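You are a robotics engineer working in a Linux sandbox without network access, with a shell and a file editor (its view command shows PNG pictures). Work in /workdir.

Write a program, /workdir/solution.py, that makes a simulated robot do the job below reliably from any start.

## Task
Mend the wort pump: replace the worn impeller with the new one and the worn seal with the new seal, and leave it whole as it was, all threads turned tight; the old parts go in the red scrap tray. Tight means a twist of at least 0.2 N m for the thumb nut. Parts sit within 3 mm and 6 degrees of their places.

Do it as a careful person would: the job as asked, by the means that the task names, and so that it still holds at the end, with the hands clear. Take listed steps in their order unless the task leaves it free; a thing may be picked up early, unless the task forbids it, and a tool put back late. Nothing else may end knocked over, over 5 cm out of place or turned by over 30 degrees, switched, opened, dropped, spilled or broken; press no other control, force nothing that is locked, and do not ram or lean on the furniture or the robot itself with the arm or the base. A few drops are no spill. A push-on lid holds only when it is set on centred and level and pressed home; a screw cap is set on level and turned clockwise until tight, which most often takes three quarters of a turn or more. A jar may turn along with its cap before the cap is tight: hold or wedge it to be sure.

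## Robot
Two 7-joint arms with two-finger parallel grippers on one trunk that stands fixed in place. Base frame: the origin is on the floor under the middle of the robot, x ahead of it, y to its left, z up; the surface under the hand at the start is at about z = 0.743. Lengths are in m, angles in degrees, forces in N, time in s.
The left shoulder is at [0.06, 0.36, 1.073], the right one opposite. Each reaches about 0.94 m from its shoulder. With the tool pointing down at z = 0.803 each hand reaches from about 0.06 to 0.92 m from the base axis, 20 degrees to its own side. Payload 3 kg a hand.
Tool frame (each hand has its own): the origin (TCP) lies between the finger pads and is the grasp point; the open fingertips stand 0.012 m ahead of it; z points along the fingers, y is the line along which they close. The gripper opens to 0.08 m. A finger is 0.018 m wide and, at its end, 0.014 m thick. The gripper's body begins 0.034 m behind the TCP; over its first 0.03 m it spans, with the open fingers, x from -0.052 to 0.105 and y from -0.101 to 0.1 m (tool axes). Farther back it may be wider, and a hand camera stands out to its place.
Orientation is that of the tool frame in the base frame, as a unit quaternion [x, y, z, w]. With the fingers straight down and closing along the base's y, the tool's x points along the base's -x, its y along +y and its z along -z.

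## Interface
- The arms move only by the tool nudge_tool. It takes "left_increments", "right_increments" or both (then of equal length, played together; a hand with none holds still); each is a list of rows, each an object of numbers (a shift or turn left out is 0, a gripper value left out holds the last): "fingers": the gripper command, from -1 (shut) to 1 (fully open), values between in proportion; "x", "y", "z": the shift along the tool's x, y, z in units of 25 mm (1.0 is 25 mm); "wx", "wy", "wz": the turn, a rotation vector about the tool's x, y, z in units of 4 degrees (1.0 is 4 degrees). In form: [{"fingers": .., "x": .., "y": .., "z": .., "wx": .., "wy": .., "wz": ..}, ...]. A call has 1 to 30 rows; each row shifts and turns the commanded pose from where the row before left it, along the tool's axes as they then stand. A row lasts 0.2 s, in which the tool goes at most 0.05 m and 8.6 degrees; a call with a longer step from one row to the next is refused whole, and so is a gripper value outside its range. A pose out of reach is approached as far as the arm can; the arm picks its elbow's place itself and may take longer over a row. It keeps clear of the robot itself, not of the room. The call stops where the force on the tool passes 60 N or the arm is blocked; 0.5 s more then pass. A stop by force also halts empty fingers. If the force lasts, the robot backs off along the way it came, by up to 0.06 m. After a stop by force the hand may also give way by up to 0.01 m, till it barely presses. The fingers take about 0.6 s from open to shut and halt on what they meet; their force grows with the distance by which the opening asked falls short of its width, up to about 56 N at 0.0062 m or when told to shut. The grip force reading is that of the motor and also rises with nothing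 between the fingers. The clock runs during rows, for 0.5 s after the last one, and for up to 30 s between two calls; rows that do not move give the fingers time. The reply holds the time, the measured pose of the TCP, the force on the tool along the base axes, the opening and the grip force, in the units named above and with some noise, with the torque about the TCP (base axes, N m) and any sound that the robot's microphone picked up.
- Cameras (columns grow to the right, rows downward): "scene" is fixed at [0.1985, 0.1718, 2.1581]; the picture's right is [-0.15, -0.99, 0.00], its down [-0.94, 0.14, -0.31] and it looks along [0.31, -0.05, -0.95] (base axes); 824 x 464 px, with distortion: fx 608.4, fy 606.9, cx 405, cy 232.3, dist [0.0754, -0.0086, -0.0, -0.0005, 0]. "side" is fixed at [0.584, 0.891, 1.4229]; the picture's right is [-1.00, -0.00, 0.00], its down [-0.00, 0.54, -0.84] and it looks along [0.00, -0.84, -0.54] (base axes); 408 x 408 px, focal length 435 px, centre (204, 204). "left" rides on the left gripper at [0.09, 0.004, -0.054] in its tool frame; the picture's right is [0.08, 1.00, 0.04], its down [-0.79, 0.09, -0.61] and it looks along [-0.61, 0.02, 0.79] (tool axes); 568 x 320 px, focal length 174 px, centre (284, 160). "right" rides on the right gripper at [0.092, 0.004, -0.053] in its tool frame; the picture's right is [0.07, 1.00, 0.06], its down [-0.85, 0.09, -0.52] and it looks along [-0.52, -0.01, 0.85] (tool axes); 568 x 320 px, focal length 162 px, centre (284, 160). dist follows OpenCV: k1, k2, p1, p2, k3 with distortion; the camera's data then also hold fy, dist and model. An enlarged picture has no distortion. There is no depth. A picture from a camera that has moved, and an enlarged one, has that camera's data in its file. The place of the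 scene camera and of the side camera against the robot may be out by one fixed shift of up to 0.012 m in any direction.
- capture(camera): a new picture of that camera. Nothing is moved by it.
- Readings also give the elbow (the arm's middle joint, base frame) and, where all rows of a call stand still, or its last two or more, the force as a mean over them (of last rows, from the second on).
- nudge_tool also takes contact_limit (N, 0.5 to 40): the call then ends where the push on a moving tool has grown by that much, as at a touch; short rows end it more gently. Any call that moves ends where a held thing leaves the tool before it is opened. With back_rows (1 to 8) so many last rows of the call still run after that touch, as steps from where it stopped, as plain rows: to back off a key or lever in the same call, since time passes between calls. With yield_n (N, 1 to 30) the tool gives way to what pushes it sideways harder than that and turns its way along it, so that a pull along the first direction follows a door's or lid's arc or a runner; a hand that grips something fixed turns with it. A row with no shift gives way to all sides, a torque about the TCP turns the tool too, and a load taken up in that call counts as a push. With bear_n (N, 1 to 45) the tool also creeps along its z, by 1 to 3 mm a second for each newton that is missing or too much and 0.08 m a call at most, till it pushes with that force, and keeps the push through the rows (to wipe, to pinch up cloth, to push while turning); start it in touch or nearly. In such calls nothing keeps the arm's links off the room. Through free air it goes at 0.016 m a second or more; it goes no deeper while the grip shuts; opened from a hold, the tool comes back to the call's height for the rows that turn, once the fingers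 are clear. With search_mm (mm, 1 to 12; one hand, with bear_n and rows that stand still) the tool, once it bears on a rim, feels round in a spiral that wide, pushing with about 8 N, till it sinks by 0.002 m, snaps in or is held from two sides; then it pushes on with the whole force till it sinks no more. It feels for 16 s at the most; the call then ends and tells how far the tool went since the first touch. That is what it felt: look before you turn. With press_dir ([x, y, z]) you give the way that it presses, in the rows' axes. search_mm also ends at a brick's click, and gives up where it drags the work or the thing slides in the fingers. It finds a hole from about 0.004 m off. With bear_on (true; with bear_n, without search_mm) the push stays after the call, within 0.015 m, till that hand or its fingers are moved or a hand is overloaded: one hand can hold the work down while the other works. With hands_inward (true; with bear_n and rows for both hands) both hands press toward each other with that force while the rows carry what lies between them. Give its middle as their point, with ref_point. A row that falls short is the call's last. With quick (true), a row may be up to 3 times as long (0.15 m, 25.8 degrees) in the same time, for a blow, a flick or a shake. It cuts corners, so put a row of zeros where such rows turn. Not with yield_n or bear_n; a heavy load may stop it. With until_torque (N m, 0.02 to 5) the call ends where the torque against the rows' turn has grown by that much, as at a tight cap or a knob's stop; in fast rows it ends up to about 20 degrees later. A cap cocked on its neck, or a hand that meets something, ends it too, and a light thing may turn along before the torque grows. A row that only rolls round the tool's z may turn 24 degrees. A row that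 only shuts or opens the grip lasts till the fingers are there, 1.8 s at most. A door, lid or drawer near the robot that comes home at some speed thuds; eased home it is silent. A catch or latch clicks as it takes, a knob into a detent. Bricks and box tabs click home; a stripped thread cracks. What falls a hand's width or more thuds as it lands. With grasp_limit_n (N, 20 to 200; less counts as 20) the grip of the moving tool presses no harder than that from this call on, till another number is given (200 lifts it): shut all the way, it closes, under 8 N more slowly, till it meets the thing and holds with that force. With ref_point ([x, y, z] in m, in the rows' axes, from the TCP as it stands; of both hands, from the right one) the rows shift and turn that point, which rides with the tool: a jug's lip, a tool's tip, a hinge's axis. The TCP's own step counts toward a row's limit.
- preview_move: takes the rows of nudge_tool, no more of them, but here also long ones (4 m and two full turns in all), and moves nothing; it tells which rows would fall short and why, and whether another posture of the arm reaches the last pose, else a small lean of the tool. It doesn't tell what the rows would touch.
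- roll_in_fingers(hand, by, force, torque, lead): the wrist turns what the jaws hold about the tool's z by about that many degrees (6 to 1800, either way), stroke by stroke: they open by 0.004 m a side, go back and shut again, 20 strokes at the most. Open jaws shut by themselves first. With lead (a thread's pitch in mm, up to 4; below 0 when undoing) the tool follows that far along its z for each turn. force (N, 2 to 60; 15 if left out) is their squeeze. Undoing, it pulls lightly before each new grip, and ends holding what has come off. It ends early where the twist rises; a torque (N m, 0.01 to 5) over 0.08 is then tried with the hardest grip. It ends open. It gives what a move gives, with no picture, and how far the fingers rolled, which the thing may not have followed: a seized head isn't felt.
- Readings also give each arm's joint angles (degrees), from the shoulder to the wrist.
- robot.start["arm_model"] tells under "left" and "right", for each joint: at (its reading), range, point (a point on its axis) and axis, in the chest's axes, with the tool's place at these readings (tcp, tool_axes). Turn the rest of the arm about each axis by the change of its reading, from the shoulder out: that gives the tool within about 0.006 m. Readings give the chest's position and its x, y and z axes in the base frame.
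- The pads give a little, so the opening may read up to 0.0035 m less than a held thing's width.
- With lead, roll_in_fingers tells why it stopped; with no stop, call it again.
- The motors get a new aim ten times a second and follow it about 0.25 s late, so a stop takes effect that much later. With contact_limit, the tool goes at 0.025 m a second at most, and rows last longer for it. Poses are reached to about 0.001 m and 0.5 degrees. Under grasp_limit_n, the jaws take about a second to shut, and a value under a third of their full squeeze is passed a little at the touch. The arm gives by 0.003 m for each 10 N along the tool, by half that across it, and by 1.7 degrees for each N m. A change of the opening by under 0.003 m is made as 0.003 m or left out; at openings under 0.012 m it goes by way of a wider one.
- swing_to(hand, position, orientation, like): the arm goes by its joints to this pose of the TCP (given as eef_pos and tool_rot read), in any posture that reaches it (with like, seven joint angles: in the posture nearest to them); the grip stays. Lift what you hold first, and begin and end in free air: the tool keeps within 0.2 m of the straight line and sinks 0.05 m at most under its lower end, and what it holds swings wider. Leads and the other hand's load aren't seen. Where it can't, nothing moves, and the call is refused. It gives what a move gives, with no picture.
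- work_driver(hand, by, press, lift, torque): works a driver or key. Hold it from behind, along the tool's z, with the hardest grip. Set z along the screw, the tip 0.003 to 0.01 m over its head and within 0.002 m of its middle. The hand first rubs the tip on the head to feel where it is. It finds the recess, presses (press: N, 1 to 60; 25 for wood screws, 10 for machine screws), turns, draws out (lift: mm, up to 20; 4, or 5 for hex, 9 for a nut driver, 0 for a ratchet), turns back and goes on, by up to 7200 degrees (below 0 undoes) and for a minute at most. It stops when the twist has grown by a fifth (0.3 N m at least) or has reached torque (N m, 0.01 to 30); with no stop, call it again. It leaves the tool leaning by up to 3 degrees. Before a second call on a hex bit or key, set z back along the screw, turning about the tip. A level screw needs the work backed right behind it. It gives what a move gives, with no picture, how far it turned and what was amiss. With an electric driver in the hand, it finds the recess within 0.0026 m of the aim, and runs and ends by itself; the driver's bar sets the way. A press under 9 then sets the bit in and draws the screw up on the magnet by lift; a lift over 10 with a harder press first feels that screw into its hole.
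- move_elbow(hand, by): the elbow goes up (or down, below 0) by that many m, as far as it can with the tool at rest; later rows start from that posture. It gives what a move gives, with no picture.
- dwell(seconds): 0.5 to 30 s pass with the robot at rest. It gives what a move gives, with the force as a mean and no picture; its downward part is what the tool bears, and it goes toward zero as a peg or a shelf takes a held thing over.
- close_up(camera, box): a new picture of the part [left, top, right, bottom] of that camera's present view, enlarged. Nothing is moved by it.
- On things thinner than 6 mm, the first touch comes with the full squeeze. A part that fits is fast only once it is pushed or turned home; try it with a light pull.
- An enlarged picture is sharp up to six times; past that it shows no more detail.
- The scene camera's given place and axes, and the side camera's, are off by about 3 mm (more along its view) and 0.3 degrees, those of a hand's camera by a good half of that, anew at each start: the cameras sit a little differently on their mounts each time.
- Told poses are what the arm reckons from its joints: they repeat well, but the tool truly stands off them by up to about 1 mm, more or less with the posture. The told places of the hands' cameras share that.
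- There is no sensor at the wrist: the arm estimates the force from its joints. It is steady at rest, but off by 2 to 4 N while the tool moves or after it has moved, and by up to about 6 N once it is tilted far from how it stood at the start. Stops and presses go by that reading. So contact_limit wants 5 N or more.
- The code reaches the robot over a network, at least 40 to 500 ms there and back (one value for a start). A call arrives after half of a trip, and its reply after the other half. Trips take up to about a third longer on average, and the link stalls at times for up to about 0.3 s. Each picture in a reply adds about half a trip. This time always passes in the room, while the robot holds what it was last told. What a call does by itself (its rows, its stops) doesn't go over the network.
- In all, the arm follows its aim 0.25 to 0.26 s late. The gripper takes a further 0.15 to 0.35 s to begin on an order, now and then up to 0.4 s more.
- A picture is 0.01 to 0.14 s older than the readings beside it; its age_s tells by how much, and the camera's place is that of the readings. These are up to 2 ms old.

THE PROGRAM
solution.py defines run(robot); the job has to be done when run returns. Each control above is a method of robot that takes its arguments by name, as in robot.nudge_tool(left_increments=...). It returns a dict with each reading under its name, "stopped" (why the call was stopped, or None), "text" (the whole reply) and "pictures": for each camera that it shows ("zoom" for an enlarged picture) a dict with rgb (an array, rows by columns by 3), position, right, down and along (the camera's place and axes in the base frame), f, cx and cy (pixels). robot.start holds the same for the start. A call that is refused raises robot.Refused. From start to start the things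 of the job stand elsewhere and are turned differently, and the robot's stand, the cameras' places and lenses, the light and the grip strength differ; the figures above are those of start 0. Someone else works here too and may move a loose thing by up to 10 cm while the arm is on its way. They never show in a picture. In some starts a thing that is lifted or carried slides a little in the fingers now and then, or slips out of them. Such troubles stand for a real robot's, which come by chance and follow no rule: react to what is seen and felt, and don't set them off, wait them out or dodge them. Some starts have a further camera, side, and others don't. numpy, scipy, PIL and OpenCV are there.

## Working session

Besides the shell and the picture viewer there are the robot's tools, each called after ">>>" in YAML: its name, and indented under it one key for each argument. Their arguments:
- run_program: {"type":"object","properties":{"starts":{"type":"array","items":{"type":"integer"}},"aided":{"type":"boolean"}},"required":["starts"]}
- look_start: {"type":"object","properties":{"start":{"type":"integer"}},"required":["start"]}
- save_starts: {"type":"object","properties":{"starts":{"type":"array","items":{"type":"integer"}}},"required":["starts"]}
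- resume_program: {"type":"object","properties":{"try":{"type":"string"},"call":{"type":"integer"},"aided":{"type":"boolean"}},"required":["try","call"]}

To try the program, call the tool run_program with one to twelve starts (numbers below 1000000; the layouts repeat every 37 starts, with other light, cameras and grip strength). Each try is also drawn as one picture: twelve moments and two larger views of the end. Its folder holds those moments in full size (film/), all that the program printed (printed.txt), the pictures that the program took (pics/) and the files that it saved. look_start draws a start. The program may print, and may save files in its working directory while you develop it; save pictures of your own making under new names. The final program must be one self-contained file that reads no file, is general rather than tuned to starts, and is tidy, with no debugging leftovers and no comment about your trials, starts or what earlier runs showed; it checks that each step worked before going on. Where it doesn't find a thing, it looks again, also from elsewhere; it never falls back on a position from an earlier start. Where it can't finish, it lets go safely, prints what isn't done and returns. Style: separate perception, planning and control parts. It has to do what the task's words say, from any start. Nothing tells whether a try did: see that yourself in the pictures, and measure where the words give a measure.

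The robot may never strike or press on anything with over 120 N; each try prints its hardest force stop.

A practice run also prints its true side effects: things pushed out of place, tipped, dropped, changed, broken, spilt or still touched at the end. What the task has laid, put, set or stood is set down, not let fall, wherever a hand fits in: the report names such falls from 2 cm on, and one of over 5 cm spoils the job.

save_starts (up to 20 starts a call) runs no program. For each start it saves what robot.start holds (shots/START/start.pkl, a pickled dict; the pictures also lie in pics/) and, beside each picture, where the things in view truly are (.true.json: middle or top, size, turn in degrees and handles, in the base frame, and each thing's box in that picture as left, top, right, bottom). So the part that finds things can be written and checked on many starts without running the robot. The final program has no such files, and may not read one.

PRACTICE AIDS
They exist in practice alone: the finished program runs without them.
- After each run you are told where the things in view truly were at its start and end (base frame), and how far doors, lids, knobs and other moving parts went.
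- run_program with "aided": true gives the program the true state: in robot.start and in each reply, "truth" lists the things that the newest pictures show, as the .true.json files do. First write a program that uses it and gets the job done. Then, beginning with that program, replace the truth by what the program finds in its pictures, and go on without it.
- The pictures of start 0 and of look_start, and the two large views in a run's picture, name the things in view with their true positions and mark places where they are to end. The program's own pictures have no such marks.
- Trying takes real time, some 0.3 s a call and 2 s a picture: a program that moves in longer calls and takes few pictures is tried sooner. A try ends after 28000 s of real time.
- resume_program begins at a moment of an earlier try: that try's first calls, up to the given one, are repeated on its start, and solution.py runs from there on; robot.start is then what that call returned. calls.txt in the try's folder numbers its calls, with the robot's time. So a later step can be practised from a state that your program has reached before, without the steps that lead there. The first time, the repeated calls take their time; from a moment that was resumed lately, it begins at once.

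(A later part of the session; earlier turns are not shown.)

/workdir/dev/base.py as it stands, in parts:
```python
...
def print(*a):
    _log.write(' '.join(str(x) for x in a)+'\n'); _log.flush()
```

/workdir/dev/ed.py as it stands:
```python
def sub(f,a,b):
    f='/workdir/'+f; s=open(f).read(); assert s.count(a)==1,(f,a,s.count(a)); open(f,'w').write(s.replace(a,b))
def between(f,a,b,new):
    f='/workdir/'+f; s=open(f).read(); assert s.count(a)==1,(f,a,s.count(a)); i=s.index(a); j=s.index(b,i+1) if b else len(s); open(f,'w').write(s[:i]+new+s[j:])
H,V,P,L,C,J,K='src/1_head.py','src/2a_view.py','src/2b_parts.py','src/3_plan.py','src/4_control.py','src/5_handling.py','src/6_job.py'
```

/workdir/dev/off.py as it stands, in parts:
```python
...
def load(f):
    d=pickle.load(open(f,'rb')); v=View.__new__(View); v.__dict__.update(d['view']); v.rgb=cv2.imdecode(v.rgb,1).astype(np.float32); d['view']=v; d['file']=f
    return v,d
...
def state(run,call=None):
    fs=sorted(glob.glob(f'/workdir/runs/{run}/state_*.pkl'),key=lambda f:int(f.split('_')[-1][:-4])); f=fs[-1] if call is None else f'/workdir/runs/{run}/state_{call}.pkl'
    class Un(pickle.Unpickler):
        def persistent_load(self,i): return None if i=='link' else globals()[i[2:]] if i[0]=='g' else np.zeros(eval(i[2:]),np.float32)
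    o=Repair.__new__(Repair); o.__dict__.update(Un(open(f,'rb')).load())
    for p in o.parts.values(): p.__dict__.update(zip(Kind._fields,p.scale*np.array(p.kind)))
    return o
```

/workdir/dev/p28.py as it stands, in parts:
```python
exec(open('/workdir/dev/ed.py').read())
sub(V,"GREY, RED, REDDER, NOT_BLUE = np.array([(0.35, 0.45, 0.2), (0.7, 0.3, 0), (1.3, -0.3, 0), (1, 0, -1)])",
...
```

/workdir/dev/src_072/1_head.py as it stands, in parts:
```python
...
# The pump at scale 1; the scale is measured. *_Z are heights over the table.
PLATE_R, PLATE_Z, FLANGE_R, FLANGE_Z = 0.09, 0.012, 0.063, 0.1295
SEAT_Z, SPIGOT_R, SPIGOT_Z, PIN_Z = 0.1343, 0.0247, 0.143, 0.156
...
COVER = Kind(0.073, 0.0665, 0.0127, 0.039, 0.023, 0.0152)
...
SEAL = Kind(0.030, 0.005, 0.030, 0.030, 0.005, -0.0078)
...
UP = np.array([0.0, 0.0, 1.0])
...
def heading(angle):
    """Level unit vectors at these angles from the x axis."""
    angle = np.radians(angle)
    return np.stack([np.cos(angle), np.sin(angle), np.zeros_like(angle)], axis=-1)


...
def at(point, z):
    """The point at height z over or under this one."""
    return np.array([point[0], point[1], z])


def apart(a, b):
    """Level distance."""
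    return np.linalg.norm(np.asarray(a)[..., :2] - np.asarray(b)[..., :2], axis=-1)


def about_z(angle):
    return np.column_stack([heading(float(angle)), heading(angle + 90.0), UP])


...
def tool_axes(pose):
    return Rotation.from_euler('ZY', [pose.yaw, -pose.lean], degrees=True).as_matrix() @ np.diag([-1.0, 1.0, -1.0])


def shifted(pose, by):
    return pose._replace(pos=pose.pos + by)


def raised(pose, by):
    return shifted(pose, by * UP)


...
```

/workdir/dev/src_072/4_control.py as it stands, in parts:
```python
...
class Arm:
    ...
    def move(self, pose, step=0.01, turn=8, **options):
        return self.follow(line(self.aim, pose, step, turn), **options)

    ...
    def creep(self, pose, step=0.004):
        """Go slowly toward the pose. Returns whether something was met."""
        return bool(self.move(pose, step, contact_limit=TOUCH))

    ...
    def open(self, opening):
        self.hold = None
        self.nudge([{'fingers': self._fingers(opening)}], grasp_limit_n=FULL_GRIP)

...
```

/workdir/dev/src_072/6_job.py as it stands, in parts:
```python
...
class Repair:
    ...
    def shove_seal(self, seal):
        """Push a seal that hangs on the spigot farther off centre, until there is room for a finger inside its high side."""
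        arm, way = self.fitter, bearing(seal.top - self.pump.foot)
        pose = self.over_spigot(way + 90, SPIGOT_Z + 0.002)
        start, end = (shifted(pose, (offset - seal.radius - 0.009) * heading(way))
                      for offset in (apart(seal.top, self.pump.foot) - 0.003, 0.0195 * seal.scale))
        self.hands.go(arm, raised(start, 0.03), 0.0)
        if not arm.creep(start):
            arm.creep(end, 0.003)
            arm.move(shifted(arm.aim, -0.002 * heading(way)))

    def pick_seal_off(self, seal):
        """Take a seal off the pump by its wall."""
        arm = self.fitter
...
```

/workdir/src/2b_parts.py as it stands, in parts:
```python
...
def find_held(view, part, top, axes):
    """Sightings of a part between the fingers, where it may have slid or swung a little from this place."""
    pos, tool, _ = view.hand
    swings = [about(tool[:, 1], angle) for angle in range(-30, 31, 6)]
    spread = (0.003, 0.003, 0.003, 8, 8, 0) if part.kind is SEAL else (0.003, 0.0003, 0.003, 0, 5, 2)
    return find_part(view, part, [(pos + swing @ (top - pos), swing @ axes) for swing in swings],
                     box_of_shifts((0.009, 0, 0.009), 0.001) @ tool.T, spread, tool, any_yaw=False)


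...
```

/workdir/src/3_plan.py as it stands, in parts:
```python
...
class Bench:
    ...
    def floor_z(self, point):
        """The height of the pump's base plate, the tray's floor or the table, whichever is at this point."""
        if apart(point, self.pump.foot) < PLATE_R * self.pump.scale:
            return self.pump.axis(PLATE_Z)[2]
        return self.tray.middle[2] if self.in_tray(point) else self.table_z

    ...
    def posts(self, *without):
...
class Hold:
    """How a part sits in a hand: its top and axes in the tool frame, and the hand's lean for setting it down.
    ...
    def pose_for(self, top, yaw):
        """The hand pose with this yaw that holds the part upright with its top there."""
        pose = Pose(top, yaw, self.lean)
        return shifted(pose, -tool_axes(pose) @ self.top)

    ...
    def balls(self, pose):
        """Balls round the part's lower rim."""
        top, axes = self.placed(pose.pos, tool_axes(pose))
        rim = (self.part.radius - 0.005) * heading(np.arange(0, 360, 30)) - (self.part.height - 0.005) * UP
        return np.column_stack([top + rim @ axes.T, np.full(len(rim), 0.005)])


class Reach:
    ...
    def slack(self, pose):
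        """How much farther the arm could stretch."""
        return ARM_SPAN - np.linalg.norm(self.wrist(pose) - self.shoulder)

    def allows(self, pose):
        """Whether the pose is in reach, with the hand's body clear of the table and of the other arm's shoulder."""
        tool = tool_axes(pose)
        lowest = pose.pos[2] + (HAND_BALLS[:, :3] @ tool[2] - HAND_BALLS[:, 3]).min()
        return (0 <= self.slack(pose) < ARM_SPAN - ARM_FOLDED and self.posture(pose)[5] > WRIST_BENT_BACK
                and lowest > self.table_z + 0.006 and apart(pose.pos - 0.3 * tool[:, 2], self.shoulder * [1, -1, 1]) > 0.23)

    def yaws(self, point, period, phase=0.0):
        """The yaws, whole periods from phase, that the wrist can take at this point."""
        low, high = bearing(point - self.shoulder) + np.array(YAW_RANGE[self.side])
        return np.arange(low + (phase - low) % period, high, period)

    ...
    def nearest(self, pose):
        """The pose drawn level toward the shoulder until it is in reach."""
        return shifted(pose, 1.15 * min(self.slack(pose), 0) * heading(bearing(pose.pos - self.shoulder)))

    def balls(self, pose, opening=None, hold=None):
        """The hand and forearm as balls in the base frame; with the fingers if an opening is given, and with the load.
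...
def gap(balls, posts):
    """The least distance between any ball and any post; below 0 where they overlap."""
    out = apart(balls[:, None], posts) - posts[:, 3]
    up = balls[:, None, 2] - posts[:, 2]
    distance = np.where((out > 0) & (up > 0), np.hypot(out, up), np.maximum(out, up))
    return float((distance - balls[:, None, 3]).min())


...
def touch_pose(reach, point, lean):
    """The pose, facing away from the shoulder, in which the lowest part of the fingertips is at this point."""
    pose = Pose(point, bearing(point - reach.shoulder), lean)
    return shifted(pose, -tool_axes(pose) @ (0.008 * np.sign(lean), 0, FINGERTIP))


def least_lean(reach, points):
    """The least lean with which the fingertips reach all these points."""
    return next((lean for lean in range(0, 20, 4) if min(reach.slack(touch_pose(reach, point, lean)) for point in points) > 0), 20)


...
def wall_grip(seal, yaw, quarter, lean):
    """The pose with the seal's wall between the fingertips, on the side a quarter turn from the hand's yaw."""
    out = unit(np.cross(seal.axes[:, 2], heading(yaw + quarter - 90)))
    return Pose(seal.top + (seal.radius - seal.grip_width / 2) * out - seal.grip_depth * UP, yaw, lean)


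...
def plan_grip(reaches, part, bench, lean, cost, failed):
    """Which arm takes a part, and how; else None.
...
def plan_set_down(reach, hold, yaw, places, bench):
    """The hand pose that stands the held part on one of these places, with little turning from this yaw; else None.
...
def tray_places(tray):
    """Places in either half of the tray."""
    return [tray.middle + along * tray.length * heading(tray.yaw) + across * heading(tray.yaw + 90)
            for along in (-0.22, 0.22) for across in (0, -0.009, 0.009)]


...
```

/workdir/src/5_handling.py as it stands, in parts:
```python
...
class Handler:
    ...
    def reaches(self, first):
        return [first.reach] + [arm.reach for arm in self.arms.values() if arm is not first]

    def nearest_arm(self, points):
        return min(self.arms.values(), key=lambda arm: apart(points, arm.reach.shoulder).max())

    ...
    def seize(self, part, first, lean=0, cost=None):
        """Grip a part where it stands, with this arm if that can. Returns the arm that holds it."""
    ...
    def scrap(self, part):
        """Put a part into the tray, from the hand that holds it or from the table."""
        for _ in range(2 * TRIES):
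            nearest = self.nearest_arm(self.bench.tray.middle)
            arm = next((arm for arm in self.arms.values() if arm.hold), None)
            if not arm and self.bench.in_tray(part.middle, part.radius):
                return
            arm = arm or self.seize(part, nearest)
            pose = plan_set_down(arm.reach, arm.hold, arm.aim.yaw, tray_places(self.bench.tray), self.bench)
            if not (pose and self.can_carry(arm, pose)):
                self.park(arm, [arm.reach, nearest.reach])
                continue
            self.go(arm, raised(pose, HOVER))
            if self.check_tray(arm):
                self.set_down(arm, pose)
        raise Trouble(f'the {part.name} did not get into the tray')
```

View /workdir/view/a.png

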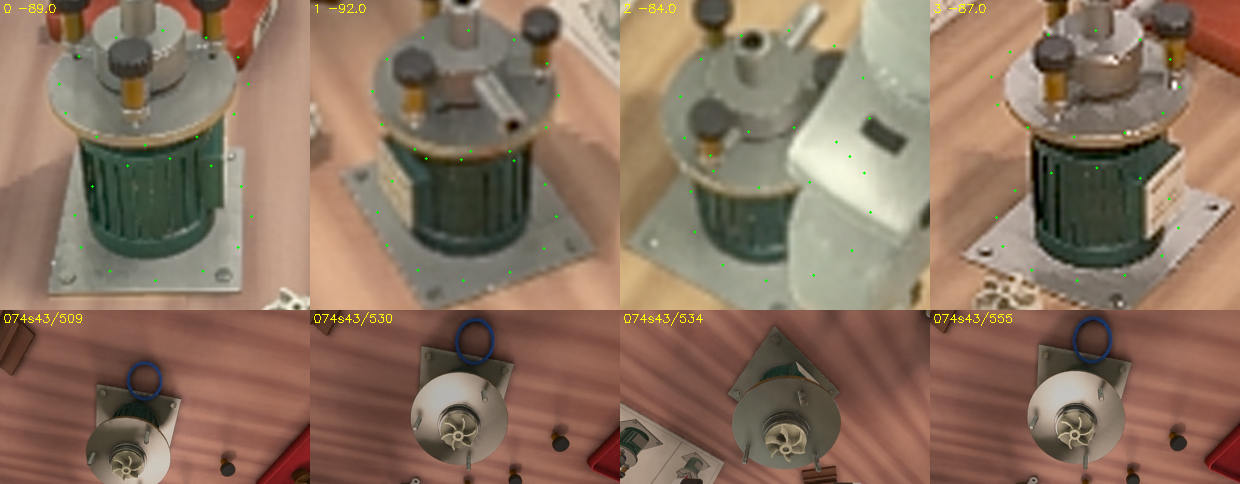

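```bash
cd /workdir && cat > dev/p29.py <<'E'
exec(open('/workdir/dev/ed.py').read())
sub(H,"PLATE_R, PLATE_Z, FLANGE_R, FLANGE_Z = 0.09, 0.012, 0.063, 0.1295","PLATE_SIDE, PLATE_R, PLATE_Z, FLANGE_R, FLANGE_Z = 0.144, 0.09, 0.005, 0.063, 0.1295")
sub(L,"""        if apart(point, self.pump.foot) < PLATE_R * self.pump.scale:
""","""        if np.abs((point - self.pump.foot) @ about_z(self.pump.outlet))[:2].max() < PLATE_SIDE / 2 * self.pump.scale:
""")
sub(P,"""    spread = (0.003, 0.003, 0.003, 8, 8, 0) if part.kind is SEAL else (0.003, 0.0003, 0.003, 0, 5, 2)
""","""    spread = (0.003, 0.003, 0.003, 8, 8, 0) if part.kind is SEAL else (0.003, 0.0003, 0.003, 0, 5 * (part.kind is not COVER), 2)
""")
sub(K,'''        if not arm.creep(start):
            arm.creep(end, 0.003)
            arm.move(shifted(arm.aim, -0.002 * heading(way)))
''','''        if not arm.creep(start):
            if arm.creep(end, 0.003):
                arm.move(shifted(arm.aim, 0.001 * heading(way) + 0.003 * UP), step=0.001)
                arm.creep(raised(end, 0.003), 0.003)
            arm.move(shifted(arm.aim, -0.002 * heading(way)))
''')
sub(K,'''until there is room for a finger inside its high side."""''','''until there is room for a finger inside its high side.

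        If it catches, the finger lifts it a little.
        """''')
sub(J,'''            nearest = self.nearest_arm(self.bench.tray.middle)
''','''            nearest, places = self.nearest_arm(self.bench.tray.middle), tray_places(self.bench.tray)
''')
sub(J,'''            arm = arm or self.seize(part, nearest)
            pose = plan_set_down(arm.reach, arm.hold, arm.aim.yaw, tray_places(self.bench.tray), self.bench)
''','''            arm = arm or self.seize(part, nearest, least_lean(nearest.reach, places))
            pose = plan_set_down(arm.reach, arm.hold, arm.aim.yaw, places, self.bench)
''')
sub(L,'''    return next((lean for lean in range(0, 20, 4) if min(reach.slack(touch_pose(reach, point, lean)) for point in points) > 0), 20)''',
'''    return next((lean for lean in range(0, 20, 4) if all(reach.slack(touch_pose(reach, point, lean)) > spare for point in points)), 20)''')
sub(L,'''def least_lean(reach, points):
    """The least lean with which the fingertips reach all these points."""''','''def least_lean(reach, points, spare=0.0):
    """The least lean with which the fingertips reach all these points, with so much to spare."""''')
sub(J,"least_lean(nearest.reach, places))","least_lean(nearest.reach, places, 0.008))")
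E
python3 dev/p29.py; cat > dev/t_dead.py <<'E'
exec(open('/workdir/dev/off.py').read())
o=state('074_start43',509); h=o.hands; b=o.bench
for nm,z in (('new seal',0.005),('nut 1',0.0412)):
  p=o.parts[nm]; keep=p.top; p.axes=np.eye(3)
  for d in (0.07,0.08,0.09,0.10,0.11,0.12):
    row=''
    for a in range(-180,180,30):
        p.top=at(b.pump.foot+d*heading(float(a)),0); p.top[2]=b.floor_z(p.top)+z*p.scale
        g=plan_grip(h.reaches(h.fitter),p,b,0,None,[]); row+=' %s%3d'%(g.reach.side[0],g.pose.lean) if g else '   --'
    print(nm,d,row,flush=True)
  p.top=keep+[0,0.3,0]
o=state('074_start45'); h=o.hands; b=o.bench; p=o.parts['worn seal']; r=h.arms['right']
l=least_lean(r.reach,tray_places(b.tray),0.008); g=plan_grip(h.reaches(r),p,b,l,None,[]); print(l,g.reach.side,g.pose,b.tray)
print(plan_set_down(g.reach,Hold(p,g.pose.pos,tool_axes(g.pose)),g.pose.yaw,tray_places(b.tray),b))
E
time python3 dev/t_dead.py
```

```text
new seal 0.07  l-52   -- r-52 l-52 l-52   --   -- l-52   -- l-52 l-52   --
new seal 0.08    --   -- r 20   --   --   --   --   -- l 20   --   -- l 26
new seal 0.09  l-32   -- l-42 l-32 l-32   --   -- l-32 l-32 l-32 l-32 l-32
new seal 0.1  l 12 l 12 r 12 r 12 l-22 l 12 l  0 l 12 l 12 l 12 l 12 l 12
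new seal 0.11  l 12 l 12 r 12 r 12 l 20 l 12 l 12 l 12 l 12 l 12 l 12 l 12
new seal 0.12  l  0 l  0 l  0 l  0 l 12 l  0 l 12 l 12 l  0 l  0 l  0 l  0
nut 1 0.07    --   --   --   --   --   --   --   --   --   --   --   --
nut 1 0.08  l 32 l 32 l 32 r 32   --   --   --   -- l 32 l 32 l 32 l 32
nut 1 0.09  l 26 l 26 l 32 r 32 l-52   --   -- l 32 l 32 l 32 l 32 l 32
nut 1 0.1  l-52 l-52 l 26 l 26 l-52 l-42 l 20 l 26 l 26 l 26 l 26 l 26
nut 1 0.11  l 20 l 20 l 20 l 20 l 20 l 12 l 12 l 20 l 20 l 20 l 20 l 20
nut 1 0.12  l 12 l 12 l 12 l 12 l 12 l-32 l 12 l 12 l 12 l 12 l 12 l 12
20 right Pose(pos=array([0.4294, 0.1339, 0.7484]), yaw=np.float64(105.0), lean=20) Tray(middle=array([ 0.8163, -0.0605,  0.7404]), yaw=16.858407974243164, length=0.2064562439918518, width=0.1350274384021759)
None
real	3m32.472s
user	2m49.136s
sys	0m43.492s
```

```bash
cd /workdir && cat > dev/t_tray.py <<'E'
exec(open('/workdir/dev/off.py').read())
o=state('074_start45'); h=o.hands; b=o.bench; p=o.parts['worn seal']; r=h.arms['right'].reach; p.axes=np.eye(3)
print(o.parts['worn impeller'].top, tray_places(b.tray)[3])
for l in (12,20,26,32):
  for q in (-90,90):
    g=wall_grip(p,105,q,l); hold=Hold(p,g.pos,tool_axes(g)); hold.lean=l
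    ps=[hold.pose_for(pl+0.005*UP,y) for pl in tray_places(b.tray)[3:] for y in r.yaws(pl,15)]
    best=max(ps,key=r.slack); print(l,q,round(r.slack(best),3),best.yaw,r.allows(best),round(gap(r.balls(best,0.02,hold),b.posts(p)),3))
import glob
for s in range(37):
    T=json.load(open(glob.glob(f'shots/{s}/pics/*scene*.true.json')[0])); T=T['things'] if isinstance(T,dict) else T
    t=[x for x in T if x['name']=='scrap tray']
    if t: print(s, round(float(apart(t[0]['top'],(0.06,-0.36))),2),end=' | ')
E
python3 dev/t_tray.py
```

```text
[ 0.7739 -0.0728  0.7811] [ 0.8597 -0.0474  0.7404]
12 -90 -0.02 -15.0 False -0.013
12 90 -0.02 60.0 False -0.001
20 -90 -0.003 0.0 False -0.028
20 90 -0.003 45.0 False -0.009
26 -90 0.009 0.0 True -0.027
26 90 0.009 45.0 True -0.007
32 -90 0.018 0.0 False -0.026
32 90 0.018 45.0 False -0.006
0 0.68 | 1 0.63 | 2 0.75 | 3 0.69 | 4 0.59 | 5 0.7 | 6 0.7 | 7 0.7 | 8 0.81 | 9 0.69 | 10 0.64 | 11 0.72 | 12 0.6 | 13 0.57 | 14 0.51 | 15 0.74 | 16 0.54 | 17 0.6 | 18 0.62 | 19 0.63 | 20 0.68 | 21 0.61 | 22 0.56 | 23 0.66 | 24 0.68 | 25 0.68 | 26 0.61 | 27 0.73 | 28 0.59 | 29 0.71 | 30 0.79 | 31 0.62 | 32 0.71 | 33 0.67 | 34 0.72 | 35 0.75 | 36 0.51 | 
```

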